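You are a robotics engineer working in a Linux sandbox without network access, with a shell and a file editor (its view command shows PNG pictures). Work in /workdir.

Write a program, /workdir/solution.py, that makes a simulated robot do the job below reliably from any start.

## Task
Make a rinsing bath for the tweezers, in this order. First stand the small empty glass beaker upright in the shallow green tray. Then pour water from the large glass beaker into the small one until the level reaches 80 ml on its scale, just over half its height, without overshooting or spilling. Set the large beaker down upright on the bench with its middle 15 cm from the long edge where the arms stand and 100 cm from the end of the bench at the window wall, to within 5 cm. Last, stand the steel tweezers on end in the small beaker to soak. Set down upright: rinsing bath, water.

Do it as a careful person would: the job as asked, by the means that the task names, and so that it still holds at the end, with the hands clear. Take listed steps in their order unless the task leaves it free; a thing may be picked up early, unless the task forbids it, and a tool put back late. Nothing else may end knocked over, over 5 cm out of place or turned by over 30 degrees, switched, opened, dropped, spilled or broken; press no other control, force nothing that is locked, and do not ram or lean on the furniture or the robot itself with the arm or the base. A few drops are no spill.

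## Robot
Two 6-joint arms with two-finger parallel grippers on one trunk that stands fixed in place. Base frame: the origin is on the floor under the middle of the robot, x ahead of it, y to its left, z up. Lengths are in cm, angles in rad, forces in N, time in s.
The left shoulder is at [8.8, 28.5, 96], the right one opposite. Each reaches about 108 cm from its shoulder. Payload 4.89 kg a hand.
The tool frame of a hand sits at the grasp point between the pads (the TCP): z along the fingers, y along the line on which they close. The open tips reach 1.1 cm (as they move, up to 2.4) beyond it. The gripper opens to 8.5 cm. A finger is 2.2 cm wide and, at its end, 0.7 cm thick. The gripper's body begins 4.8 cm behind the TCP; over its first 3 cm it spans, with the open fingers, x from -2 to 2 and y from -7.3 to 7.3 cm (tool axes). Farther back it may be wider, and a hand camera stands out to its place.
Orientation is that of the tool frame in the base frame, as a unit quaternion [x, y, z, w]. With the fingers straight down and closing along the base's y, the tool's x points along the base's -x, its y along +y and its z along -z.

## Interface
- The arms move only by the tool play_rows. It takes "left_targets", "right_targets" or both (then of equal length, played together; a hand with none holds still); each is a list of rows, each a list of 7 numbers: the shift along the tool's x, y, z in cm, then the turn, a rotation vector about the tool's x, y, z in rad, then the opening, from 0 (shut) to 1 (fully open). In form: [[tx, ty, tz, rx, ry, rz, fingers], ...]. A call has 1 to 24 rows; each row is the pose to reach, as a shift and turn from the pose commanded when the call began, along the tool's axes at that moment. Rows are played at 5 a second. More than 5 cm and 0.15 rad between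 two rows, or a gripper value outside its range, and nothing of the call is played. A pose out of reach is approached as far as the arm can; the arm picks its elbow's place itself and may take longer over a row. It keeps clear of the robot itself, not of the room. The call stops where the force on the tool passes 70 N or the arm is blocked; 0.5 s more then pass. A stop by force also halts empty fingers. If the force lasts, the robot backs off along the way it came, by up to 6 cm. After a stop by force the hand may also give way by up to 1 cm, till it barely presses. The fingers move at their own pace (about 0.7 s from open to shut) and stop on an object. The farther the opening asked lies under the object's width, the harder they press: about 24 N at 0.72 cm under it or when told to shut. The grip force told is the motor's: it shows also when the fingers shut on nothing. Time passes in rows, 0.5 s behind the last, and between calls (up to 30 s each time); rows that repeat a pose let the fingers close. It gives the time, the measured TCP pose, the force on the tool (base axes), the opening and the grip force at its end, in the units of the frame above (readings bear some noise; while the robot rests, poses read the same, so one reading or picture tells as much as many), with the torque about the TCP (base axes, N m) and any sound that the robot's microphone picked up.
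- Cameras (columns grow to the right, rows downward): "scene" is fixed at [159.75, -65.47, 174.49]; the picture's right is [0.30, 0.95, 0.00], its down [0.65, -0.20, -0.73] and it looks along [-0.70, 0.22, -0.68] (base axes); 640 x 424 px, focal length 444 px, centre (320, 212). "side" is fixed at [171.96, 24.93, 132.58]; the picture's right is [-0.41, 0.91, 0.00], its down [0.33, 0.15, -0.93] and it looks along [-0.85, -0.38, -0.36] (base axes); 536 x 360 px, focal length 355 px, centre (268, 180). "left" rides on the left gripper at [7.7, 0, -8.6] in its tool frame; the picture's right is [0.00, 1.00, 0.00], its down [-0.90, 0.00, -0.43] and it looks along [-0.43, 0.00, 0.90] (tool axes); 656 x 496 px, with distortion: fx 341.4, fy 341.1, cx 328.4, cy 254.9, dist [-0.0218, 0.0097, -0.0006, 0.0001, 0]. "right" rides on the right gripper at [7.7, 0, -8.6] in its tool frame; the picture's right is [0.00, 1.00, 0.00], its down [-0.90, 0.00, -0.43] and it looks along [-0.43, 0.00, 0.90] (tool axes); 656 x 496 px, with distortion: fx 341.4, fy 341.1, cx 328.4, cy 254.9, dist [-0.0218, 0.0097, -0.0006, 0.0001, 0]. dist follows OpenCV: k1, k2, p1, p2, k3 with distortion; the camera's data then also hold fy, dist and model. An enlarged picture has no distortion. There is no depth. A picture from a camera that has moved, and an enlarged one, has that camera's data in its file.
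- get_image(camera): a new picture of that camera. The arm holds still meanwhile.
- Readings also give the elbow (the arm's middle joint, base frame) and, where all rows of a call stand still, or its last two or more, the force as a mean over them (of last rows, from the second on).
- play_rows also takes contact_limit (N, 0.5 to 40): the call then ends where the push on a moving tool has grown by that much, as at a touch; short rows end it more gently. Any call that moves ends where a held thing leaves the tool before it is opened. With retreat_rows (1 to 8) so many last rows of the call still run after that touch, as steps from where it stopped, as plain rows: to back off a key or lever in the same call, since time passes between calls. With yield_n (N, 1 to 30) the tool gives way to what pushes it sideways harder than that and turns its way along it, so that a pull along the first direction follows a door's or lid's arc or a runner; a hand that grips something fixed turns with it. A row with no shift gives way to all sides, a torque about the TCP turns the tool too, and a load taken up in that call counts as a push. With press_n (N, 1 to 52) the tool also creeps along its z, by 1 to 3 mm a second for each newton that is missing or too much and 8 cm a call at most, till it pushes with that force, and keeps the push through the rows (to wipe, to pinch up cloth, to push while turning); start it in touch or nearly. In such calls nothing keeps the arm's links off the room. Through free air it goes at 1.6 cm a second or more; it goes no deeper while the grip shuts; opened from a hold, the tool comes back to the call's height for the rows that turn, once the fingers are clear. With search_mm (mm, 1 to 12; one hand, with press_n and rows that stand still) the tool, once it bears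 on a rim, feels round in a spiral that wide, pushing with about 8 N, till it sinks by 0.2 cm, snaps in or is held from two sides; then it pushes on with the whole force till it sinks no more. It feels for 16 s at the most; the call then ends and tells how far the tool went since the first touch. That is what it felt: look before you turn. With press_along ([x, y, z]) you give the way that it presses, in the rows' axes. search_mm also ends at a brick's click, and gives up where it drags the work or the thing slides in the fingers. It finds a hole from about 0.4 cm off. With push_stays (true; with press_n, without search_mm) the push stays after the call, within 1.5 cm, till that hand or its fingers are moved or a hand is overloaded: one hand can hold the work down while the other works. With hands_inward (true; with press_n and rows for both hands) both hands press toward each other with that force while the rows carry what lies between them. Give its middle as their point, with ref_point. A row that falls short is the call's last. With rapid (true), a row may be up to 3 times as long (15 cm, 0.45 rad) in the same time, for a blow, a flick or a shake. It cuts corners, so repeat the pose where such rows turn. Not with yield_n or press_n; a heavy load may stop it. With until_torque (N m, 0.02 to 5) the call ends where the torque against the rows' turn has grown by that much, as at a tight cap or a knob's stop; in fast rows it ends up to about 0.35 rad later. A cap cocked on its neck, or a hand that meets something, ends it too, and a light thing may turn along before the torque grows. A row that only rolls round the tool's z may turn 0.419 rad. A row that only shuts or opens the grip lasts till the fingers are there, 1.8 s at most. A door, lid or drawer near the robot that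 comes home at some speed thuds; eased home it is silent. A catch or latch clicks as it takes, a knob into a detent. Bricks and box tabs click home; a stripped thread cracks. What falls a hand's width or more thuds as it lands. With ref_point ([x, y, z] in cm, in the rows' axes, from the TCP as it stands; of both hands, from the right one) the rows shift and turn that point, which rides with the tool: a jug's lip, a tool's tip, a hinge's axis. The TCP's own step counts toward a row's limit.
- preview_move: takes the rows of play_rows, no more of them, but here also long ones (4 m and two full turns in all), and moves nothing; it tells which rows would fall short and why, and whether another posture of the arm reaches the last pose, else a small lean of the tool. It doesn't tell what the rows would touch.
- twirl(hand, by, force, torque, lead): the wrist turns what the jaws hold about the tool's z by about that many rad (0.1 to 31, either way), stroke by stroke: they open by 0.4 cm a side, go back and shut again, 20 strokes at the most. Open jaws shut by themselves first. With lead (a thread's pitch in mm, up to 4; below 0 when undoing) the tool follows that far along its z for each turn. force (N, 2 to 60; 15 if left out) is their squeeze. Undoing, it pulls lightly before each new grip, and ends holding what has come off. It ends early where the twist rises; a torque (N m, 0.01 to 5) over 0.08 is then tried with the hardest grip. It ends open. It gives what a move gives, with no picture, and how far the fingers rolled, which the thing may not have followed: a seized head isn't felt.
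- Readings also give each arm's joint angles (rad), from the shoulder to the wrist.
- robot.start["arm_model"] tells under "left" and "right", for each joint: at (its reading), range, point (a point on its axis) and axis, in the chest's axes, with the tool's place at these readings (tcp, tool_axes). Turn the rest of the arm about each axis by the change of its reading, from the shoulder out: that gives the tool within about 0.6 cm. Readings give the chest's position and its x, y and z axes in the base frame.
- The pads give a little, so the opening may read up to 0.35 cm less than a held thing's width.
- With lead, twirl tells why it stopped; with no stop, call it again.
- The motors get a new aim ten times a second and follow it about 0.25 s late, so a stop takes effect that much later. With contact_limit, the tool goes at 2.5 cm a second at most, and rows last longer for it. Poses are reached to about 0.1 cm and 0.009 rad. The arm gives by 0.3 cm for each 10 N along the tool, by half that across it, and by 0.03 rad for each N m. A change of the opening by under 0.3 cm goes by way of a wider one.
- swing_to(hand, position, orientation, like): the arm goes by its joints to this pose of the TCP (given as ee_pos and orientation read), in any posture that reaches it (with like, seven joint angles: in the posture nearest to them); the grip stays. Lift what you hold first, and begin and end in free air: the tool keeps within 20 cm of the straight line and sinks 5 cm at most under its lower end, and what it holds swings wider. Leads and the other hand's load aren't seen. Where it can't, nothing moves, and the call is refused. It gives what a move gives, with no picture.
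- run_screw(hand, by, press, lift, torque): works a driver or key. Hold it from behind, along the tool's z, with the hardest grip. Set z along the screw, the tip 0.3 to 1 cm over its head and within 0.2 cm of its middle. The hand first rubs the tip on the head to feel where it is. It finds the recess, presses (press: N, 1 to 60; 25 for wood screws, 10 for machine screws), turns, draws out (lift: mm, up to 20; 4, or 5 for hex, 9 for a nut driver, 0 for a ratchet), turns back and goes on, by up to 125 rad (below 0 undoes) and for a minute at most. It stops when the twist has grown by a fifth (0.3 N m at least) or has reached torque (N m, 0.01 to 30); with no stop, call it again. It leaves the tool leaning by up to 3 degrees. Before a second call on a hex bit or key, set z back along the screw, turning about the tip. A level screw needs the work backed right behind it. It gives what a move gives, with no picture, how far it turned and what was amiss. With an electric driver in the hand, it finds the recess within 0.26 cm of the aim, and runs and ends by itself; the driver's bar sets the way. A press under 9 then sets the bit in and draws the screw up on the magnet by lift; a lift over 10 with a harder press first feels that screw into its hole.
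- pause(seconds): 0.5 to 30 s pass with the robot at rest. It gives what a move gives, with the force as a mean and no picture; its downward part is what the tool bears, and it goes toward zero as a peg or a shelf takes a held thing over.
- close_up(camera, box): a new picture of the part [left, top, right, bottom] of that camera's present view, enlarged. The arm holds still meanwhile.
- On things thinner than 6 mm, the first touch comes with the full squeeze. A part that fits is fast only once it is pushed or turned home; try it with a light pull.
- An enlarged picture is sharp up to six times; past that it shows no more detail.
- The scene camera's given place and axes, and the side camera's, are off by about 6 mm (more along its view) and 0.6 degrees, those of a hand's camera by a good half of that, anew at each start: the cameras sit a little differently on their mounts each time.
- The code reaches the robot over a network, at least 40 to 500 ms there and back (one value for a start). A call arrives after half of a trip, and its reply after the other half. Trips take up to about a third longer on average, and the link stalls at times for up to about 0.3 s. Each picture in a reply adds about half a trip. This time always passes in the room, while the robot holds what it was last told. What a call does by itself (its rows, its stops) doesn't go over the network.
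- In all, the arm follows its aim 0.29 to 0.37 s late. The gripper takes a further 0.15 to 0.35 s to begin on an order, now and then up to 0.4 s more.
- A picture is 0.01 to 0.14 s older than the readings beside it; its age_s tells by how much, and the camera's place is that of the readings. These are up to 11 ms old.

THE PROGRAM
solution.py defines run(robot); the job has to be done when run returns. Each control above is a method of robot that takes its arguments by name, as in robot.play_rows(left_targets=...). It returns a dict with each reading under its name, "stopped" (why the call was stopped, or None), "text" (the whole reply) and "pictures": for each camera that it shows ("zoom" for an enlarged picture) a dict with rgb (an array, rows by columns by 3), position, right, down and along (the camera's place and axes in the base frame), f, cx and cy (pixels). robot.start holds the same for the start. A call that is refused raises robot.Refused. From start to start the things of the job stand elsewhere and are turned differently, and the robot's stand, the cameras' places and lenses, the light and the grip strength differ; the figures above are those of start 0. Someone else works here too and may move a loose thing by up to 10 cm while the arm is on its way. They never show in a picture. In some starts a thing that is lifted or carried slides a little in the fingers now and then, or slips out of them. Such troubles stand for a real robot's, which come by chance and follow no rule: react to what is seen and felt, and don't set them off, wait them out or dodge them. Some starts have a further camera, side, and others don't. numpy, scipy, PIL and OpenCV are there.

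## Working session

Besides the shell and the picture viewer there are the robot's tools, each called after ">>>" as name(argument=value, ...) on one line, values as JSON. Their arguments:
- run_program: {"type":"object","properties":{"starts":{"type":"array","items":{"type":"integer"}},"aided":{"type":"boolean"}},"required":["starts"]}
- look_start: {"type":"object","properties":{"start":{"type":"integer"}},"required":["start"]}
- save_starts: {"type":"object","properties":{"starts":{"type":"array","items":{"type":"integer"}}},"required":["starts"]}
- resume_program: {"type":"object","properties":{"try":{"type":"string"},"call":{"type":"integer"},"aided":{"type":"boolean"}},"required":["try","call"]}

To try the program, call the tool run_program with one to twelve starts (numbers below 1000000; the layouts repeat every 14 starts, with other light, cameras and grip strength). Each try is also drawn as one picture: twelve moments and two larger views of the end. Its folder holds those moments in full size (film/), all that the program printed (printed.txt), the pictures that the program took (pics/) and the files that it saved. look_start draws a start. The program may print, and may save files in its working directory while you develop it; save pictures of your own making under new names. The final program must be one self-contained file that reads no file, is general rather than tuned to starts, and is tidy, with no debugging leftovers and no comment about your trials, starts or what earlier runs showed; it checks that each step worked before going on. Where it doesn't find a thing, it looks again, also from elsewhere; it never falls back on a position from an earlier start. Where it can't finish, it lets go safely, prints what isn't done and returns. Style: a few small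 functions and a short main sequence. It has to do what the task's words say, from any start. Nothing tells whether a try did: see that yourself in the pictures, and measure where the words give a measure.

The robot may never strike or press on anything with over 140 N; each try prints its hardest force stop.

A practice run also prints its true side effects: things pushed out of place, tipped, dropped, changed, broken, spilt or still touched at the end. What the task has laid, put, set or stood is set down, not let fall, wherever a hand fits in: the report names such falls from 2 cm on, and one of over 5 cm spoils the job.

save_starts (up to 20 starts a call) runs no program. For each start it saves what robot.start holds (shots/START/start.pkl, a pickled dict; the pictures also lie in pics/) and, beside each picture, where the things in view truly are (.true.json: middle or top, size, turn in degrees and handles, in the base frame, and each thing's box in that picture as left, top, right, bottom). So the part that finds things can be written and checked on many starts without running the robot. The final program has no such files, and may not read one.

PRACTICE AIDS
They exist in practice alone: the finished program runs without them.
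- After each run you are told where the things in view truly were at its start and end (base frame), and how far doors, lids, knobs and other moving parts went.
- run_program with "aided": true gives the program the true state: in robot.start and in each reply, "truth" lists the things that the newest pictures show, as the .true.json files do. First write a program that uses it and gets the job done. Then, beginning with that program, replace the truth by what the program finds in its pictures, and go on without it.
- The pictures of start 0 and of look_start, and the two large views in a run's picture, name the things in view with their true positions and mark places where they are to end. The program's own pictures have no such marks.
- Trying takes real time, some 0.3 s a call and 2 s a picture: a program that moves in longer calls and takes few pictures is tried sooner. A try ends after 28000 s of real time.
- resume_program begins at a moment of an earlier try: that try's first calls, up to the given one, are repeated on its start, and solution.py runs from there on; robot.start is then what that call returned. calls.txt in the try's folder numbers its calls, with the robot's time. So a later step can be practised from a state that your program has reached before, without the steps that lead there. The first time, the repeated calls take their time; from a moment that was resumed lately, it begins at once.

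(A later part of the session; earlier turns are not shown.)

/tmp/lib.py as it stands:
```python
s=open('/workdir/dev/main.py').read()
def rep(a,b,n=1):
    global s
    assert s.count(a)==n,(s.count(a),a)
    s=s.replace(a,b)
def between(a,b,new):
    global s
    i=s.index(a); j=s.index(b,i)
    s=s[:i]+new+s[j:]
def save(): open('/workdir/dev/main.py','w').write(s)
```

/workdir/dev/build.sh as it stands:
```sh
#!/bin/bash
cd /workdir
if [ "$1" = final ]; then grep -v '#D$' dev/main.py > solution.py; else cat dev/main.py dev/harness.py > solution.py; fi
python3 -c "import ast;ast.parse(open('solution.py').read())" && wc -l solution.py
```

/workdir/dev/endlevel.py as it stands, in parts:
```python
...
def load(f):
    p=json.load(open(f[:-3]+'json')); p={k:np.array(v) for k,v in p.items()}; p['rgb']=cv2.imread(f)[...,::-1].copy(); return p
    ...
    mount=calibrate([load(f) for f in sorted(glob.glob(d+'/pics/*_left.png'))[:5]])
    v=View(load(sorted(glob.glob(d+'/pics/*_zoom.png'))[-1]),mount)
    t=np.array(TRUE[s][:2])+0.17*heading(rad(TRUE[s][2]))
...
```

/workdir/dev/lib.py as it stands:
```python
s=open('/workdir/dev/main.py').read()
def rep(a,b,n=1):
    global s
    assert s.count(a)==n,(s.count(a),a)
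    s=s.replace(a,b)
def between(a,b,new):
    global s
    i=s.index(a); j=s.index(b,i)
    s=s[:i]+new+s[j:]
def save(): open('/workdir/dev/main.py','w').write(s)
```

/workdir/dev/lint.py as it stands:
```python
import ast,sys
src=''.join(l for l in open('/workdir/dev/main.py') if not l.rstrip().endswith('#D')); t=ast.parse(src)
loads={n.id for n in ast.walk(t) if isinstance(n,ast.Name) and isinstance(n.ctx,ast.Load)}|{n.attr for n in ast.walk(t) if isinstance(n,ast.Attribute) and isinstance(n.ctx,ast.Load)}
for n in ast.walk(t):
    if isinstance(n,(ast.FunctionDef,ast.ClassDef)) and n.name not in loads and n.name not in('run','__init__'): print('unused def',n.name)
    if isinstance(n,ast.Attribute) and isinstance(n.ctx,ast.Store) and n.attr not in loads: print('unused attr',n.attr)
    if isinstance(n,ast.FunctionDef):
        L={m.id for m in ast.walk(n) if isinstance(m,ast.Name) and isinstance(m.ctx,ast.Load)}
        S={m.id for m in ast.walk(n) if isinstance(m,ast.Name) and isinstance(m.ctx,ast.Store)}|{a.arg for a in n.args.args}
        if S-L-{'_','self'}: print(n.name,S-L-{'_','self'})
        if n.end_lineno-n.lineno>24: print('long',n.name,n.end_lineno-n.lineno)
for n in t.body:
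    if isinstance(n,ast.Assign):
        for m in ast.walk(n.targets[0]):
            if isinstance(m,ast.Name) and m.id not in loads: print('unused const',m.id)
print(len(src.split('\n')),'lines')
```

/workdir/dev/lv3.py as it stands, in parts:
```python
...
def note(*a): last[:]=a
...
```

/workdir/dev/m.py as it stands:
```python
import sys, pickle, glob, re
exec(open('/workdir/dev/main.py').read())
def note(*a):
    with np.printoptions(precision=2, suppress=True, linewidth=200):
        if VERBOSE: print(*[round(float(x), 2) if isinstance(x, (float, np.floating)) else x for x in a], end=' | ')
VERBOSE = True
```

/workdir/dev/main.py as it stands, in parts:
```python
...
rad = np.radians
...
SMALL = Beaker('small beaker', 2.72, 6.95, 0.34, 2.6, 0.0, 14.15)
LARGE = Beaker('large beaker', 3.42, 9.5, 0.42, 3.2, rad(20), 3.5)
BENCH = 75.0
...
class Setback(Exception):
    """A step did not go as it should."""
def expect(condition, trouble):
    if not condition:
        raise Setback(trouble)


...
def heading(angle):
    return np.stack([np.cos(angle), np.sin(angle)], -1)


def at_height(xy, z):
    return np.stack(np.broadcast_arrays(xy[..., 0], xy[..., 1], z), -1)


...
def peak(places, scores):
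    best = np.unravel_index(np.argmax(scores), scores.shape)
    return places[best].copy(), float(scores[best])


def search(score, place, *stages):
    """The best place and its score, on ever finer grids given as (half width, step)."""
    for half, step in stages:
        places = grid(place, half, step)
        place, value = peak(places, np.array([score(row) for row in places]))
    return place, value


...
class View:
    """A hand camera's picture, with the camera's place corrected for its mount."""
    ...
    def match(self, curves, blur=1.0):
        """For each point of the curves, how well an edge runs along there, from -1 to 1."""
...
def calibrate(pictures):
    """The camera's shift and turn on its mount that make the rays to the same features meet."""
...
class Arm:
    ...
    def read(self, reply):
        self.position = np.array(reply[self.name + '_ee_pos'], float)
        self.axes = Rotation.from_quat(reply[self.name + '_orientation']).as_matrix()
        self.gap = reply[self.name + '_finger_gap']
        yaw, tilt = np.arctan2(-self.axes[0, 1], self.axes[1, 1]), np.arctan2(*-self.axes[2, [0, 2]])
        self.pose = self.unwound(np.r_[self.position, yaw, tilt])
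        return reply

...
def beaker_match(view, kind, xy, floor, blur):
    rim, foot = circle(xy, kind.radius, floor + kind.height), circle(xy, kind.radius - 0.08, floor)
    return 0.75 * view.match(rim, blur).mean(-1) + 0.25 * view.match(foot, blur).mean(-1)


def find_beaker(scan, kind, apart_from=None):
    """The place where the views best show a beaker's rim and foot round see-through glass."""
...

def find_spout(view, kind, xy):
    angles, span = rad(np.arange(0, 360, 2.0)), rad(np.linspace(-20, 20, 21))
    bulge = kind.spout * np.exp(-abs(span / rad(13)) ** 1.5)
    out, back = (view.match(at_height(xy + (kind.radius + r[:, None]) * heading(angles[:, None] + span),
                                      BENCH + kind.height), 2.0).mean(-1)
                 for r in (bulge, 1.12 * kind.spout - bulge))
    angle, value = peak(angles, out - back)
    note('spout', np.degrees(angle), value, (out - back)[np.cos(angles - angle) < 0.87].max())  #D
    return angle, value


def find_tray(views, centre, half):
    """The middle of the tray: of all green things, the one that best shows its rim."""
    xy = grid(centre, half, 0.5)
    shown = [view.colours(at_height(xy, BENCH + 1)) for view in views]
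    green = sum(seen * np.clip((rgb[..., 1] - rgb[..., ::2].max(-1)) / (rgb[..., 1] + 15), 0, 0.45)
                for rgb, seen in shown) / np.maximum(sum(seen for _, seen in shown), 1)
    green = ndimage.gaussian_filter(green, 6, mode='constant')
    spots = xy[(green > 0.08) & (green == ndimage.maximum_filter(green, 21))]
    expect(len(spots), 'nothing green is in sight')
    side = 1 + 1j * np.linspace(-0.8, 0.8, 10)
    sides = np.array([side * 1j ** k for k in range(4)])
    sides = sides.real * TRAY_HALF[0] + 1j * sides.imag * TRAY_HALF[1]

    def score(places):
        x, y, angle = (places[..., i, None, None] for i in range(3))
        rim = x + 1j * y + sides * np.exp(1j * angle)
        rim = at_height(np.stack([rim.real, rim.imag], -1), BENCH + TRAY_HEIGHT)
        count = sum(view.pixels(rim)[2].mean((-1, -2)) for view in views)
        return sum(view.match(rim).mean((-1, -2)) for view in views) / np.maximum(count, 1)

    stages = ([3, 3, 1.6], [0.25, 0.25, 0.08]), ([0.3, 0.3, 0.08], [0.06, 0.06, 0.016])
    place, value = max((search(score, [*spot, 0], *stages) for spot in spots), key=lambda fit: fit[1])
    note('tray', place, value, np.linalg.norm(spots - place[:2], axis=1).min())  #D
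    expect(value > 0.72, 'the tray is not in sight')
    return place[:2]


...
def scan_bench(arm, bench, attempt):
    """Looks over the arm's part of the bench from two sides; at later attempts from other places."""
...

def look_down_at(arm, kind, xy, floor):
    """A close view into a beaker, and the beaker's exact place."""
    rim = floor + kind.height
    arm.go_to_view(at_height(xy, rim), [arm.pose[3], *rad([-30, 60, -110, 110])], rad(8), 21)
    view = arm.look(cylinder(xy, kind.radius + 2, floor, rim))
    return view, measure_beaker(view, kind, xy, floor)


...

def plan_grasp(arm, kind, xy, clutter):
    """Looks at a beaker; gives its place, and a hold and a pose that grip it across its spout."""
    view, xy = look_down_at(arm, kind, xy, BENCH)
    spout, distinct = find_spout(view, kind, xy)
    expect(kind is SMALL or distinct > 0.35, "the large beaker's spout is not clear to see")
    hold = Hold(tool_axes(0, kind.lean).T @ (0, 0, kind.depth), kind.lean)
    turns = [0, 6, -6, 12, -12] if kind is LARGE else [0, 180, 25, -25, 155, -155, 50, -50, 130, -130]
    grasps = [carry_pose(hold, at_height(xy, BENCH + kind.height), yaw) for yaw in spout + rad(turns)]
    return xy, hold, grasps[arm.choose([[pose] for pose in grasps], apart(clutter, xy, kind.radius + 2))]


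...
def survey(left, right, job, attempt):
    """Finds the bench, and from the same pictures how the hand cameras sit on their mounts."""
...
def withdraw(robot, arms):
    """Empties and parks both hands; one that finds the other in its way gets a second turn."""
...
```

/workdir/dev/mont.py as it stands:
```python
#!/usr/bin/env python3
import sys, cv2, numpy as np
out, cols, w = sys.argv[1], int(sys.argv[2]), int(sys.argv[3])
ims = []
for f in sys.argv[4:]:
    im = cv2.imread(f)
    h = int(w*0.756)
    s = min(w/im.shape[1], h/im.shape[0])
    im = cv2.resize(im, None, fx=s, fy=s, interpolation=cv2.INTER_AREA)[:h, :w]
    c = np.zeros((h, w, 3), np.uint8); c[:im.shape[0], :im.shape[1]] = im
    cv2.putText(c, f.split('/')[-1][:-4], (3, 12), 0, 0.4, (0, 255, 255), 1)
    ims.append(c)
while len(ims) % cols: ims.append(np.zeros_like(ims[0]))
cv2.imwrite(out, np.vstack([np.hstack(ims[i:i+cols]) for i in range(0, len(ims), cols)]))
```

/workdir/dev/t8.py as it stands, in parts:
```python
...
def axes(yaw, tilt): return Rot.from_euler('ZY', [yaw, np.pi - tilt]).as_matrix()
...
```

View /workdir/v/a.png

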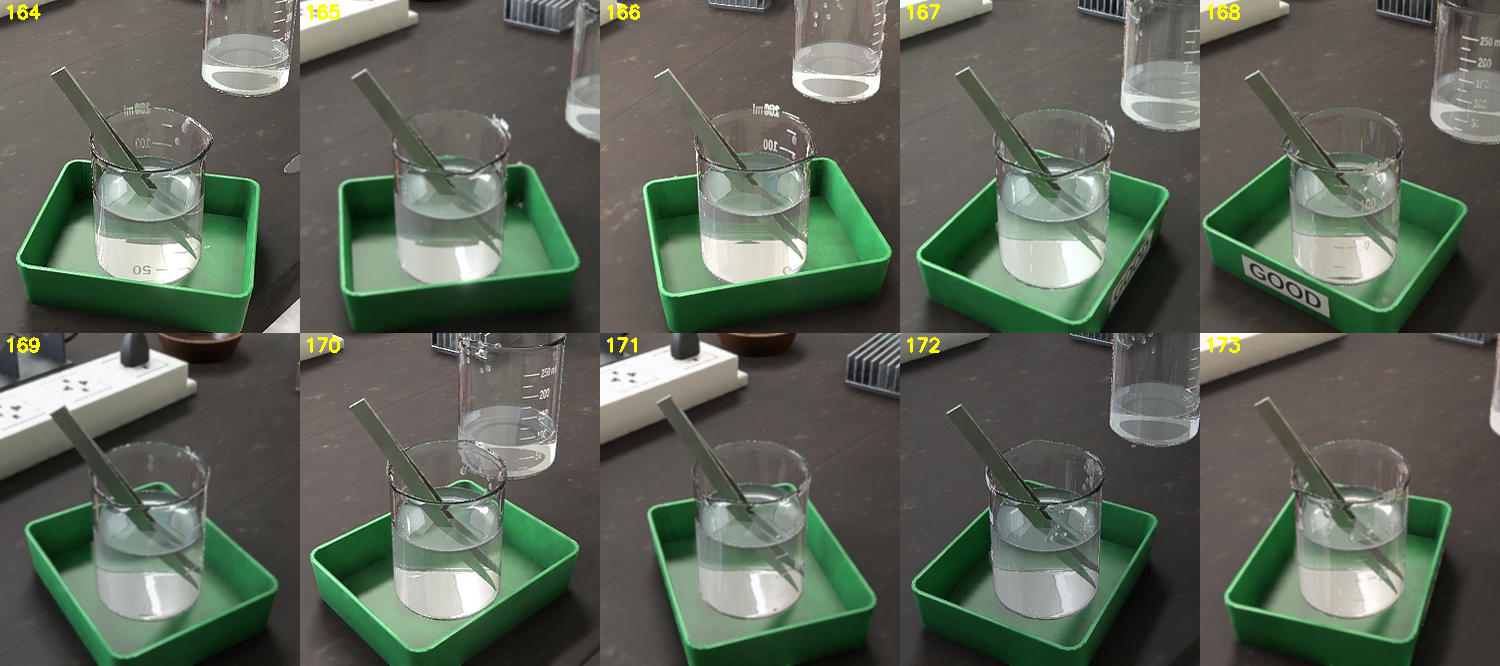

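```bash
cd /workdir; python3 dev/mont.py v/a.png 3 520 runs/037_start168/pics/{117,159,199}_zoom.png runs/037_start166/pics/{200,202,237}_zoom.png; cat > dev/spoutcheck.py <<'E'
exec(open('/workdir/dev/endlevel.py').read().split('ims=[]')[0])
d='/workdir/runs/037_start168'
mount=calibrate([load(f) for f in sorted(glob.glob(d+'/pics/*_left.png'))[:5]])
for n in (117,159,199):
    v=View(load(f'{d}/pics/{n}_zoom.png'),mount,8.5)
    xy,val=search(lambda p: beaker_match(v,LARGE,p,BENCH,3.0),np.array([87.8,20.7]),(1.0,0.05))
    a,s=find_spout(v,LARGE,xy); print(n,xy,round(val,2),round(np.degrees(a)),round(s,2),np.round(v.eye,1),np.round(v.axes[:,2],2))
E
python3 dev/spoutcheck.py; grep -h -B1 " spout " runs/0{15,16,20,32}*/debug.txt | grep -A1 "measure large" | grep spout | awk '{print $5"/"$6}' | sort | head -14 | tr '\n' ' '
```

```text
117 [87.85 20.95] 0.84 100 0.33 [ 86.1  18.7 105.2] [ 0.06  0.12 -0.99]
159 [87.85 20.95] 0.84 98 0.35 [ 86.1  18.9 105.3] [ 0.06  0.12 -0.99]
199 [87.85 20.95] 0.83 98 0.36 [ 86.2  19.1 105.1] [ 0.06  0.12 -0.99]
0.41/0.24 0.42/0.21 0.44/0.22 0.44/0.24 0.45/0.28 0.47/0.25 0.49/0.23 0.5/0.23 0.51/0.27 0.52/0.24 0.52/0.24 0.53/0.29 0.54/0.29 0.55/0.23 
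```

View /workdir/v/a.png

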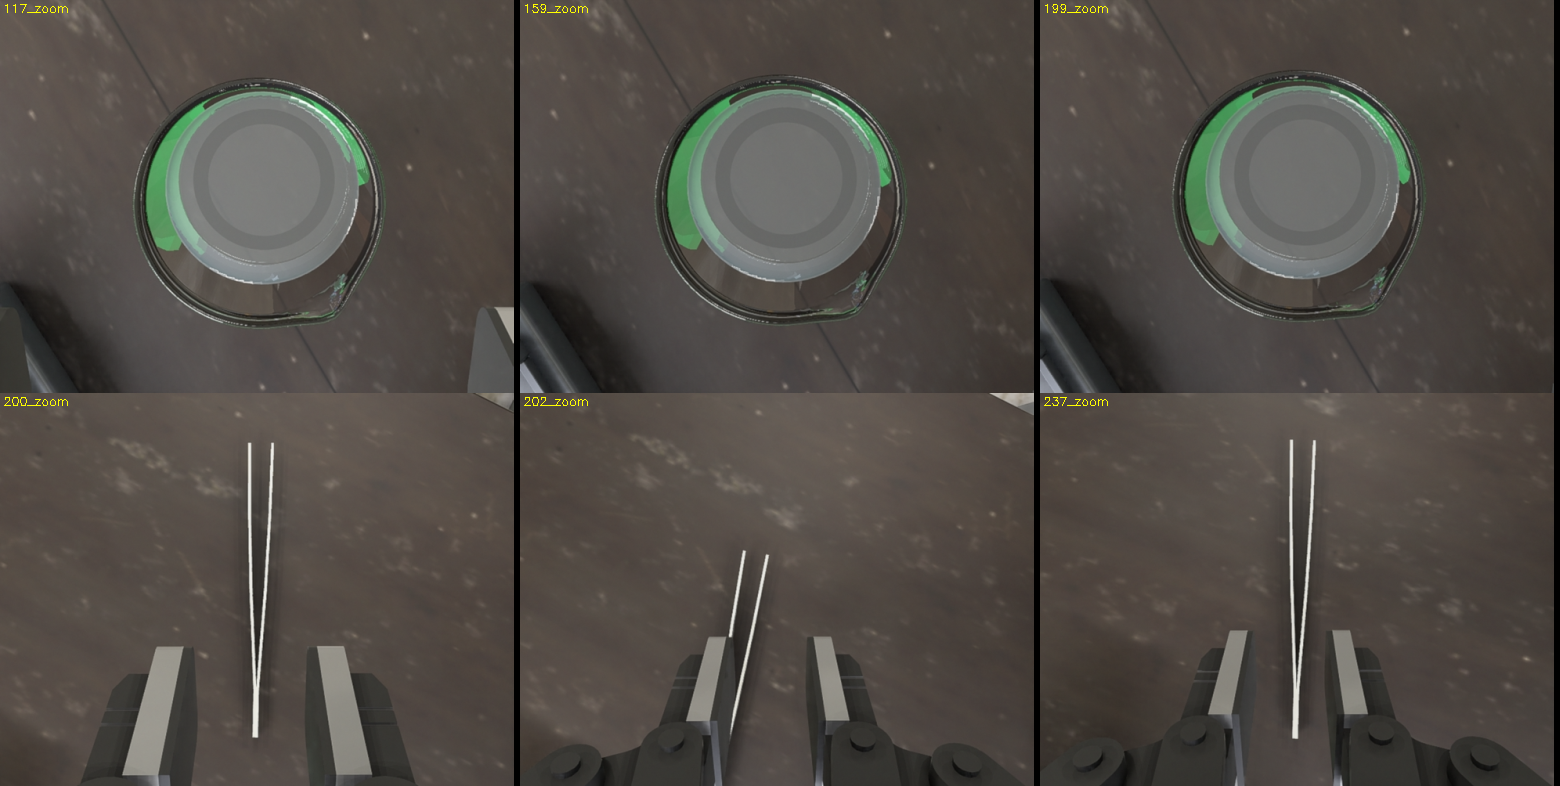

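```bash
cd /workdir; nproc; cat > dev/spoutset.py <<'E'
exec(open('/workdir/dev/endlevel.py').read().split('ims=[]')[0])
from multiprocessing import Pool
YAW={0:-86,1:114,2:166,3:-162,4:7,5:2,6:90,7:70,8:74,9:179,10:-148,11:131,12:-51,13:82}
def one(d):
    s=int(d.split('start')[1]); out=[]; mount=None
    for f in sorted(glob.glob(d+'/pics/*_zoom.json')):
        j=json.load(open(f))
        if 104.6<j['position'][2]<106 and j['along'][2]<-0.98:
            if mount is None: mount=calibrate([load(g) for g in sorted(glob.glob(d+'/pics/*_left.png'))[:5]])
            p=load(f[:-4]+'png'); v=View(p,mount,8.5)
            guess=v.eye[:2]+21*v.axes[:2,2]
            xy,val=search(lambda q: beaker_match(v,LARGE,q,BENCH,3.0),guess,(1.2,0.1),(0.1,0.05))
            if val>0.45: out.append(dict(name=d[-12:]+':'+f[-13:-10],pic=p,mount=mount,xy=xy,val=val,true=YAW[s%14]+180))
    return out
ds=[d for r in ('015','016','020','022','032','034','037') for d in sorted(glob.glob(f'/workdir/runs/{r}_start*'))]
with Pool(3) as P: res=sum(P.map(one,ds),[])
pickle.dump(res,open('/workdir/dev/spoutset.pkl','wb')); print(len(ds),len(res))
E
time OMP_NUM_THREADS=1 python3 dev/spoutset.py
```

```text
2
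72 80
real	0m36.249s
user	1m2.213s
sys	0m4.602s
```

```bash
cd /workdir; cat > dev/spouteval.py <<'E'
exec(open('/workdir/dev/m.py').read())
S=pickle.load(open('/workdir/dev/spoutset.pkl','rb')); V=[View(s['pic'],s['mount'],8.5) for s in S]
angles=rad(np.arange(0,360,2.0))
def prof(v,xy,half=20,w=13,size=0.42,R=3.42,blur=2.0,dz=0,power=1.5):
    span=rad(np.linspace(-half,half,21)); bulge=size*np.exp(-abs(span/rad(w))**power)
    out,back=(v.match(at_height(xy+(R+r[:,None])*heading(angles[:,None]+span),BENCH+9.5+dz),blur).mean(-1) for r in (bulge,1.12*size-bulge))
    return out-back
def ev(show=False,**k):
    rows=[]
    for s,v in zip(S,V):
        p=prof(v,s['xy'],**k); a,val=peak(angles,p); nxt=p[np.cos(angles-a)<0.87].max()
        rows.append((val,nxt,val-nxt,(np.degrees(a)-s['true']+180)%360-180))
    r=np.array(rows); ok=abs(r[:,3])<10
    print(k,'val min/med %.2f %.2f  next max/med %.2f %.2f margin min/med %.2f %.2f  err sd %.1f off %d'%(r[:,0].min(),np.median(r[:,0]),r[:,1].max(),np.median(r[:,1]),r[:,2].min(),np.median(r[:,2]),r[ok,3].std(),(~ok).sum()))
    if show:
        for i in list(np.argsort(r[:,2])[:7])+list(np.where(~ok)[0]): print('  ',S[i]['name'],np.round(r[i],2))
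if __name__=='__main__':
    ev(True)
    for k in [dict(R=3.3),dict(R=3.36),dict(R=3.48),dict(R=3.54),dict(blur=1.0),dict(blur=3.0),dict(blur=4.0),dict(half=26),dict(half=15),dict(w=17,half=24),dict(w=10),dict(size=0.5),dict(size=0.34),dict(size=0.6),dict(power=1.0),dict(power=2.0)]: ev(**k)
E
python3 dev/spouteval.py
```

```text
{} val min/med 0.37 0.60  next max/med 0.35 0.24 margin min/med 0.15 0.34  err sd 2.9 off 1
   016_start124:133 [ 0.43  0.28  0.15 -1.  ]
   037_start168:117 [0.37 0.2  0.17 4.  ]
   022_start137:103 [ 0.43  0.26  0.17 -3.  ]
   037_start168:159 [0.45 0.27 0.18 2.  ]
   037_start168:199 [0.43 0.23 0.2  2.  ]
   015_start102:101 [0.43 0.23 0.21 1.  ]
   020_start132:143 [ 0.43  0.22  0.21 -4.  ]
   022_start141:144 [ 0.57  0.35  0.22 92.  ]
{'R': 3.3} val min/med 0.19 0.66  next max/med 0.36 0.23 margin min/med 0.01 0.42  err sd 2.5 off 3
{'R': 3.36} val min/med 0.23 0.63  next max/med 0.36 0.23 margin min/med 0.00 0.38  err sd 2.5 off 2
{'R': 3.48} val min/med 0.20 0.53  next max/med 0.33 0.25 margin min/med 0.01 0.28  err sd 3.0 off 11
{'R': 3.54} val min/med 0.18 0.29  next max/med 0.36 0.22 margin min/med 0.00 0.05  err sd 3.2 off 43
{'blur': 1.0} val min/med 0.28 0.63  next max/med 0.39 0.27 margin min/med 0.03 0.36  err sd 3.0 off 1
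{'blur': 3.0} val min/med 0.36 0.58  next max/med 0.39 0.23 margin min/med 0.12 0.35  err sd 2.6 off 1
{'blur': 4.0} val min/med 0.32 0.56  next max/med 0.43 0.20 margin min/med 0.07 0.34  err sd 2.3 off 1
{'half': 26} val min/med 0.47 0.65  next max/med 0.51 0.41 margin min/med 0.07 0.24  err sd 2.7 off 2
{'half': 15} val min/med 0.20 0.53  next max/med 0.30 0.05 margin min/med 0.11 0.47  err sd 2.7 off 1
{'w': 17, 'half': 24} val min/med 0.15 0.51  next max/med 0.31 0.17 margin min/med 0.01 0.33  err sd 3.4 off 2
{'w': 10} val min/med 0.49 0.70  next max/med 0.51 0.43 margin min/med 0.01 0.26  err sd 2.8 off 2
{'size': 0.5} val min/med 0.29 0.60  next max/med 0.38 0.26 margin min/med 0.00 0.34  err sd 2.9 off 2
{'size': 0.34} val min/med 0.20 0.56  next max/med 0.34 0.23 margin min/med 0.01 0.31  err sd 2.6 off 2
{'size': 0.6} val min/med 0.21 0.45  next max/med 0.41 0.26 margin min/med 0.01 0.20  err sd 3.2 off 10
{'power': 1.0} val min/med 0.35 0.56  next max/med 0.42 0.34 margin min/med 0.00 0.21  err sd 3.0 off 1
{'power': 2.0} val min/med 0.37 0.62  next max/med 0.35 0.18 margin min/med 0.20 0.42  err sd 2.9 off 1
```

```bash
cd /workdir; cat > dev/spouteval2.py <<'E'
__name__='x'
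exec(open('/workdir/dev/spouteval.py').read())
S,V=zip(*[(s,v) for s,v in zip(S,V) if s['name']!='022_start141:144'])
p0=prof
rng=np.random.default_rng(0)
S=[dict(s,xy=s['xy']+d) for s in S for d in (0,*rng.normal(0,0.03,(2,2)))]; V=[v for v in V for _ in range(3)]
def prof(v,xy,Rs=(3.42,),how=np.max,**k): return how([p0(v,xy,R=R,**k) for R in Rs],0)
ev()
ev(power=2.0)
for Rs in [(3.3,3.42),(3.3,3.36,3.42),(3.27,3.33,3.39,3.45)]:
    for how in (np.max,np.mean):
        ev(Rs=Rs,how=how,power=2.0); ev(Rs=Rs,how=how,power=2.0,half=18)
E
python3 dev/spouteval2.py | sed 's/<function \(\w*\) at 0x[0-9a-f]*>/\1/'
```

```text
{} val min/med 0.30 0.61  next max/med 0.35 0.24 margin min/med 0.07 0.35  err sd 2.8 off 1
{'power': 2.0} val min/med 0.26 0.62  next max/med 0.32 0.18 margin min/med 0.09 0.42  err sd 2.8 off 1
{'Rs': (3.3, 3.42), 'how': max, 'power': 2.0} val min/med 0.42 0.72  next max/med 0.32 0.20 margin min/med 0.24 0.51  err sd 2.5 off 1
{'Rs': (3.3, 3.42), 'how': max, 'power': 2.0, 'half': 18} val min/med 0.40 0.70  next max/med 0.28 0.13 margin min/med 0.26 0.56  err sd 2.5 off 2
{'Rs': (3.3, 3.42), 'how': mean, 'power': 2.0} val min/med 0.29 0.64  next max/med 0.27 0.15 margin min/med 0.16 0.47  err sd 2.4 off 1
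{'Rs': (3.3, 3.42), 'how': mean, 'power': 2.0, 'half': 18} val min/med 0.28 0.61  next max/med 0.22 0.08 margin min/med 0.19 0.52  err sd 2.3 off 2
{'Rs': (3.3, 3.36, 3.42), 'how': max, 'power': 2.0} val min/med 0.42 0.73  next max/med 0.32 0.21 margin min/med 0.19 0.51  err sd 2.5 off 1
{'Rs': (3.3, 3.36, 3.42), 'how': max, 'power': 2.0, 'half': 18} val min/med 0.40 0.70  next max/med 0.28 0.14 margin min/med 0.21 0.55  err sd 2.5 off 2
{'Rs': (3.3, 3.36, 3.42), 'how': mean, 'power': 2.0} val min/med 0.29 0.64  next max/med 0.28 0.15 margin min/med 0.14 0.47  err sd 2.4 off 2
{'Rs': (3.3, 3.36, 3.42), 'how': mean, 'power': 2.0, 'half': 18} val min/med 0.28 0.62  next max/med 0.23 0.08 margin min/med 0.16 0.52  err sd 2.2 off 3
{'Rs': (3.27, 3.33, 3.39, 3.45), 'how': max, 'power': 2.0} val min/med 0.48 0.73  next max/med 0.34 0.22 margin min/med 0.26 0.51  err sd 2.6 off 1
{'Rs': (3.27, 3.33, 3.39, 3.45), 'how': max, 'power': 2.0, 'half': 18} val min/med 0.46 0.71  next max/med 0.30 0.15 margin min/med 0.27 0.55  err sd 2.4 off 3
{'Rs': (3.27, 3.33, 3.39, 3.45), 'how': mean, 'power': 2.0} val min/med 0.29 0.62  next max/med 0.26 0.14 margin min/med 0.17 0.47  err sd 2.4 off 1
{'Rs': (3.27, 3.33, 3.39, 3.45), 'how': mean, 'power': 2.0, 'half': 18} val min/med 0.28 0.60  next max/med 0.21 0.07 margin min/med 0.20 0.52  err sd 2.3 off 2
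```

```bash
cd /workdir; python3 - <<'E'
exec(open('/workdir/dev/lib.py').read())
between('def find_spout(', 'def find_tray(', '''def find_spout(view, kind, xy):
    """The heading where the rim, at any depth of its glass, best shows a bulge, and how well."""
    angles, span = rad(np.arange(0, 360, 2.0)), rad(np.linspace(-20, 20, 21))
    radii = kind.radius + np.linspace(-0.15, 0.03, 4)[:, None, None, None]
    bulge = kind.spout * np.exp(-(span[:, None] / rad(13)) ** 2)
    out, back = (view.match(at_height(xy + (radii + r) * heading(angles[:, None] + span),
                                      BENCH + kind.height), 2.0).mean(-1)
                 for r in (bulge, 1.12 * kind.spout - bulge))
    angle, value = peak(angles, (out - back).max(0))
    note('spout', np.degrees(angle), value, (out - back).max(0)[np.cos(angles - angle) < 0.87].max())  #D
    return angle, value


''')
rep('''def look_down_at(arm, kind, xy, floor):''','''def look_down_at(arm, kind, xy, floor, slant=rad(8)):''')
rep('''110])], rad(8), 21)''','''110])], slant, 21)''')
rep('''    view, xy = look_down_at(arm, kind, xy, BENCH)
    spout, distinct = find_spout(view, kind, xy)
    expect(kind is SMALL or distinct > 0.35, "the large beaker's spout is not clear to see")
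''','''    xy, spout = look_for_spout(arm, kind, xy)
''')
rep('''def plan_grasp(''','''def look_for_spout(arm, kind, xy):
    """A beaker's exact place and its spout's heading; for the one that pours, this must be sure."""
    for slant in rad([8, 1, 15]):
        view, xy = look_down_at(arm, kind, xy, BENCH, slant)
        spout, distinct = find_spout(view, kind, xy)
        if kind is SMALL or distinct > 0.38:
            return xy, spout
    raise Setback("the large beaker's spout is not clear to see")


def plan_grasp(''')
save()
E
diff dev/main_034.py dev/main.py | head -70
cat > dev/spouteval3.py <<'E'
exec(open('/workdir/dev/main_034.py').read()); old=find_spout
exec(open('/workdir/dev/endlevel.py').read().split('ims=[]')[0])
def report(name,rows):
    r=np.array([x[1:] for x in rows]); print(name,len(r),'old: min %.2f off %d | new: min %.2f off %d sd %.1f mean %.1f'%(r[:,0].min(),(abs(r[:,1])>=10).sum(),r[:,2].min(),(abs(r[:,3])>=10).sum(),r[abs(r[:,3])<10,3].std(),r[abs(r[:,3])<10,3].mean()))
    for x in rows:
        if abs(x[2])>=10 or abs(x[4])>=10: print('   ',x[0],np.round(x[1:],2))
def row(name,v,kind,xy,true):
    (a,s),(b,t)=old(v,kind,xy),find_spout(v,kind,xy); e=lambda a:(np.degrees(a)-true+180)%360-180
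    return name,s,e(a),t,e(b)
S=pickle.load(open('/workdir/dev/spoutset.pkl','rb'))
report('large',[row(s['name'],View(s['pic'],s['mount'],8.5),LARGE,s['xy'],s['true']) for s in S])
YAW={0:-121,1:-70,2:115,3:-84,4:177,5:-105,6:-97,7:55,8:29,9:147,10:45,11:0,12:5,13:-11}
rows=[]
for s in {s['name'][:12]:s for s in S}.values():
    d='/workdir/runs/'+s['name'][:12]; v=View(load(sorted(glob.glob(d+'/pics/*_zoom.png'))[0]),s['mount'],8.5)
    xy,val=search(lambda q: beaker_match(v,SMALL,q,BENCH,3.0),v.eye[:2]+21*v.axes[:2,2],(1.2,0.1),(0.1,0.05))
    if val>0.45: rows.append(row(s['name'][:12],v,SMALL,xy,YAW[int(d[-3:])%14]+180))
report('small',rows)
E
python3 dev/spouteval3.py; python3 dev/margins.py 015 016 020 032 2>&1 | cut -c1-220 | head -30
```

```text
463a464
>     """The heading where the rim, at any depth of its glass, best shows a bulge, and how well."""
465,466c466,468
<     bulge = kind.spout * np.exp(-abs(span / rad(13)) ** 1.5)
<     out, back = (view.match(at_height(xy + (kind.radius + r[:, None]) * heading(angles[:, None] + span),
---
>     radii = kind.radius + np.linspace(-0.15, 0.03, 4)[:, None, None, None]
>     bulge = kind.spout * np.exp(-(span[:, None] / rad(13)) ** 2)
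>     out, back = (view.match(at_height(xy + (radii + r) * heading(angles[:, None] + span),
469,470c471,472
<     angle, value = peak(angles, out - back)
<     note('spout', np.degrees(angle), value, (out - back)[np.cos(angles - angle) < 0.87].max())  #D
---
>     angle, value = peak(angles, (out - back).max(0))
>     note('spout', np.degrees(angle), value, (out - back).max(0)[np.cos(angles - angle) < 0.87].max())  #D
648c650
< def look_down_at(arm, kind, xy, floor):
---
> def look_down_at(arm, kind, xy, floor, slant=rad(8)):
651c653
<     arm.go_to_view(at_height(xy, rim), [arm.pose[3], *rad([-30, 60, -110, 110])], rad(8), 21)
---
>     arm.go_to_view(at_height(xy, rim), [arm.pose[3], *rad([-30, 60, -110, 110])], slant, 21)
672a675,684
> def look_for_spout(arm, kind, xy):
>     """A beaker's exact place and its spout's heading; for the one that pours, this must be sure."""
>     for slant in rad([8, 1, 15]):
>         view, xy = look_down_at(arm, kind, xy, BENCH, slant)
>         spout, distinct = find_spout(view, kind, xy)
>         if kind is SMALL or distinct > 0.38:
>             return xy, spout
>     raise Setback("the large beaker's spout is not clear to see")
> 
> 
675,677c687
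<     view, xy = look_down_at(arm, kind, xy, BENCH)
<     spout, distinct = find_spout(view, kind, xy)
<     expect(kind is SMALL or distinct > 0.35, "the large beaker's spout is not clear to see")
---
>     xy, spout = look_for_spout(arm, kind, xy)
large 80 old: min 0.37 off 1 | new: min 0.51 off 2 sd 2.5 mean -0.3
    022_start141:144 [ 0.57 92.    0.68 92.  ]
    032_start153:225 [ 0.7   8.    0.72 10.  ]
small 72 old: min 0.40 off 0 | new: min 0.55 off 0 sd 2.2 mean -0.0
find large       102 med 0.64 low 0.50@032/153:152 0.52@032/153:38 0.53@032/150:38 | high 0.73@016/119:81 0.73@016/124:109 0.73@032/148:82
find next large  102 med 0.21 low 0.18@015/103:82 0.18@015/104:190 0.18@015/107:81 | high 0.36@015/108:63 0.37@015/108:39 0.40@016/120:38
find small        56 med 0.50 low 0.38@015/104:145 0.42@020/129:38 0.43@015/101:38 | high 0.60@032/144:38 0.61@032/147:63 0.66@020/126:38
find next small   56 med 0.24 low 0.21@015/104:145 0.22@015/104:40 0.22@015/105:38 | high 0.30@015/109:39 0.30@015/111:38 0.32@016/114:38
tray             155 med 0.97 low 0.42@015/104:118 0.50@015/104:99 0.72@015/100:38 | high 0.98@032/148:38 0.98@032/153:38 0.99@032/147:95
tray amount      155 med 0.48 low 0.06@032/150:57 0.08@016/112:81 0.10@020/130:93 | high 1.98@020/133:39 2.13@016/113:243 2.28@016/119:38
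measure small    168 med 0.86 low 0.09@015/101:48 0.10@015/108:48 0.11@032/147:48 | high 0.92@020/126:77 0.92@032/147:99 0.92@032/148:74
spout            102 med 0.62 low 0.33@015/101:67 0.41@020/131:42 0.41@032/151:89 | high 0.85@016/112:117 0.86@015/111:89 0.86@032/153:90
spout margin     102 med 0.36 low 0.06@015/101:67 0.14@020/129:42 0.17@016/124:113 | high 0.60@016/121:42 0.64@015/111:89 0.66@032/153:90
hold left open    93 med 0.84 low 0.61@015/104:158 0.69@015/102:93 0.69@015/109:97 | high 0.92@015/103:94 0.92@020/131:94 0.93@032/145:117
gain left        486 med 0.00 low -0.02@015/106:169 -0.01@015/100:147 -0.01@015/100:58 | high 0.27@020/132:53 0.28@032/153:167 0.30@015/106:79
hold left        393 med 0.80 low 0.58@015/104:56 0.61@015/102:109 0.62@015/102:96 | high 0.89@020/126:104 0.90@032/153:101 0.91@032/145:120
set down          85 med 0.07 low -0.23@015/101:171 -0.12@016/113:93 -0.12@016/114:180 | high 0.45@032/145:174 0.48@016/125:148 2.68@015/104:123
measure large    133 med 0.76 low 0.63@015/102:90 0.64@016/121:144 0.64@032/149:145 | high 0.90@016/119:85 0.90@020/133:86 0.91@015/105:86
water             43 med 0.73 low 0.58@015/102:96 0.58@032/152:97 0.60@016/112:128 | high 0.91@016/115:99 0.92@015/101:122 0.95@020/129:96
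water z           43 med 4.88 low 4.72@015/101:122 4.72@032/149:96 4.74@015/100:97 | high 5.02@032/145:120 5.18@015/102:96 5.22@015/103:97
bath             460 med 0.71 low 0.43@032/153:116 0.49@020/128:139 0.50@020/128:137 | high 0.84@032/144:133 0.84@032/148:109 0.84@032/152:118
near             290 med 3.72 low 2.97@032/148:110 2.97@032/148:126 3.07@032/152:109 | high 4.86@015/102:123 4.93@015/101:138 4.98@015/101:147
level            264 med 0.88 low 0.55@015/104:236 0.57@015/104:238 0.57@015/104:242 | high 0.96@020/130:147 0.96@020/130:149 0.96@020/130:153
tweezers         144 med 0.71 low 0.14@015/100:166 0.20@020/126:198 0.47@032/149:155 | high 0.92@020/132:273 0.92@020/132:275 0.92@032/152:200
touch             45 med -0.20 low -0.21@015/101:192 -0.21@015/102:175 -0.21@015/108:191 | high -0.17@020/127:186 -0.17@020/128:201 -0.17@032/146:177
pinch             45 med 0.36 low 0.33@015/104:281 0.33@016/114:203 0.34@015/103:174 | high 0.82@016/113:232 0.83@020/126:319 0.83@020/132:279
hold right        37 med 0.53 low 0.32@020/129:195 0.33@016/112:214 0.37@032/150:179 | high 0.66@032/152:252 0.69@016/113:277 0.79@020/126:330
gain right        37 med 0.00 low -0.02@020/127:198 -0.01@015/103:186 -0.01@015/111:207 | high 0.01@015/106:242 0.01@020/133:207 0.23@016/125:202
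dip               36 med 0.15 low -0.12@016/119:178 -0.11@016/114:216 -0.10@015/101:208 | high 0.52@032/145:214 0.53@032/153:327 0.59@020/129:198
in bath           36 med 0.70 low 0.48@032/150:185 0.51@032/152:258 0.57@015/100:221 | high 0.82@032/145:217 0.85@020/131:252 0.89@020/126:336
```

```bash
cd /workdir; python3 dev/lint.py; cp dev/main.py dev/main_039.py
(grep -v '#D$' dev/main.py; cat <<'E'

def run(robot):
    left, right = arms = Arm(robot, 'left'), Arm(robot, 'right')
    left.other, right.other = right, left
    job = SimpleNamespace(water=None)
    survey(left, right, job, 0)
    xy = find_beaker(scan_bench(left, job.bench, 0), LARGE)
    for slant in (8, 1, 15):
        view, xy = look_down_at(left, LARGE, xy, BENCH, rad(slant))
        a, v = find_spout(view, LARGE, xy)
        print(slant, np.round(xy, 2), round(np.degrees(a)), round(v, 2), np.round(view.eye, 1), np.round(left.position, 1))
    withdraw(robot, arms)
E
) > solution.py
```

```text
long calibrate 26
stand_small_beaker {'right'}
1026 lines
```

>>> run_program(starts=[168,165], aided=true)

```text
start 168: the program ran to its end; ended at 82 s after 73 calls; force stops 0; side effects: none; picture: runs/038_start168/film.png
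truly, at the start (base frame, cm): small rinsing beaker middle [72.1, 36.2, 78.5], turned -121.0 degrees; good cell tray top [75.4, 1.9, 75.2], turned -168.0 degrees; water beaker middle [87.8, 20.9, 79.7], turned -86.0 degrees; bench back strip top [76.0, -50.0, 75.0], turned 90.0 degrees; steel tweezers middle [65.0, -39.6, 75.4], turned 77.0 degrees
truly, at the end (base frame, cm): small rinsing beaker middle [72.1, 36.2, 78.5], turned -121.0 degrees; good cell tray top [75.4, 1.9, 75.2], turned -168.0 degrees; water beaker middle [87.8, 20.9, 79.7], turned -86.0 degrees; bench back strip top [76.0, -50.0, 75.0], turned 90.0 degrees; steel tweezers middle [65.0, -39.6, 75.4], turned 77.0 degrees; sponge middle [77.0, 47.0, 76.6]; tweezers leg middle [65.7, -38.5, 75.4], turned to -0.0 degrees (shut 0.0, open 5.0)
truly, parts that move: tweezers leg turns from 0 (shut) to 5 (open) degrees: -0 at the start, -0 to -0 on the way, -0 at the end; glue gun trigger turns from 0 (shut) to 20 (open) degrees: -0 at the start, -0 to -0 on the way, -0 at the end; sliding cell contact slides from 0 (shut) to 15 (open) mm: 0 at the start, 0 to 0 on the way, 0 at the end; power strip switch turns from -12 (shut) to 12 (open) degrees: 12 at the start, 12 to 12 on the way, 12 at the end; load test key slides from 0 (shut) to 3 (open) mm: -0 at the start, -0 to -0 on the way, -0 at the end
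8 [87.9  20.95] 94 0.95 [ 86.2  18.8 105.3] [88.8 22.3 94.8]
1 [87.8  20.75] 90 0.68 [ 87.4  20.8 105.5] [86.8 23.8 94.5]
15 [87.75 20.95] 96 0.66 [ 89.   15.9 104.8] [87.6 21.3 94.9]

start 165: the program ran to its end; ended at 56 s after 55 calls; force stops 0; side effects: none; picture: runs/038_start165/film.png
truly, at the start (base frame, cm): small rinsing beaker middle [32.1, 19.6, 78.5], turned 0.0 degrees; good cell tray top [41.2, -6.5, 75.2], turned 54.0 degrees; water beaker middle [36.0, 10.3, 79.7], turned 131.0 degrees; bench back strip top [41.0, -60.0, 75.0], turned 90.0 degrees; steel tweezers middle [41.3, -54.9, 75.4], turned -72.0 degrees; sliding cell contact middle [66.2, 20.3, 78.5], slid to 0.0 (shut 0.0, open 1.5); load test key middle [70.2, 19.0, 77.8], slid to -0.0 (shut 0.0, open 0.3); cell tester middle [68.2, 15.8, 77.1], turned 90.0 degrees; blue sponge bowl middle [55.2, 32.0, 78.4], turned 90.0 degrees; iron plug middle [70.5, -24.5, 79.6], turned 90.0 degrees; lithium cell middle [68.0, 28.2, 76.3], turned -180.0 degrees; power strip switch middle [70.5, -5.0, 78.5], turned to 12.0 degrees (shut -12.0, open 12.0); lithium cell middle [68.0, 30.8, 76.3], turned -180.0 degrees; aluminium heat sink middle [59.5, -39.5, 76.4], turned 102.0 degrees; lithium cell middle [68.0, 33.4, 76.3], turned -180.0 degrees; good cell tray middle [41.2, -6.5, 76.3], turned 54.0 degrees
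truly, at the end (base frame, cm): small rinsing beaker middle [32.1, 19.6, 78.5], turned 0.0 degrees; good cell tray top [41.2, -6.5, 75.2], turned 54.0 degrees; water beaker middle [36.0, 10.3, 79.7], turned 131.0 degrees; bench back strip top [41.0, -60.0, 75.0], turned 90.0 degrees; steel tweezers middle [41.3, -54.9, 75.4], turned -72.0 degrees; mint pen cup middle [59.5, -50.5, 79.6], turned 90.0 degrees; blue sponge bowl middle [55.2, 32.0, 78.4], turned 90.0 degrees; sponge middle [42.0, 37.0, 76.6]; glue gun middle [65.8, -66.6, 76.3], turned 82.0 degrees; glue gun trigger middle [65.6, -66.2, 76.3], turned to -0.0 degrees (shut 0.0, open 20.0); tweezers leg middle [41.3, -56.3, 75.4], turned to -0.0 degrees (shut 0.0, open 5.0); lithium cell middle [68.0, 43.8, 76.3], turned -180.0 degrees; lithium cell middle [68.0, 41.2, 76.3], turned -180.0 degrees; lithium cell middle [68.0, 38.6, 76.3], turned -180.0 degrees; bench rag middle [40.6, 56.3, 75.3], its own corners [[47.6, 48.8, 75.3], [47.9, 62.8, 75.3], [34.1, 63.6, 75.5], [33.7, 49.6, 75.3]], 100% lying open; lithium cell middle [68.0, 36.0, 76.3], turned -180.0 degrees
truly, parts that move: sliding cell contact slides from 0 (shut) to 15 (open) mm: 0 at the start, 0 to 0 on the way, 0 at the end; load test key slides from 0 (shut) to 3 (open) mm: -0 at the start, -0 to -0 on the way, -0 at the end; power strip switch turns from -12 (shut) to 12 (open) degrees: 12 at the start, 12 to 12 on the way, 12 at the end; tweezers leg turns from 0 (shut) to 5 (open) degrees: -0 at the start, -0 to -0 on the way, -0 at the end; glue gun trigger turns from 0 (shut) to 20 (open) degrees: -0 at the start, -0 to -0 on the way, -0 at the end
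8 [36.05 10.3 ] 314 0.68 [ 35.4  13.2 104.8] [37.2  8.6 94.8]
1 [36.1  10.45] 310 0.72 [ 36.   11.2 105.2] [37.3  7.7 94.6]
15 [36.  10.5] 310 0.9 [ 34.1  15.7 104.4] [36.4  9.9 94.9]
```

```bash
cd /workdir; dev/build.sh final; cp solution.py dev/final_039.py; grep -c "note(\|#D\|pickle\|truth" solution.py
```

```text
1025 solution.py
0
```

```bash
cd /workdir; cmp solution.py dev/final_039.py && echo "final in place"
```

```text
final in place
```

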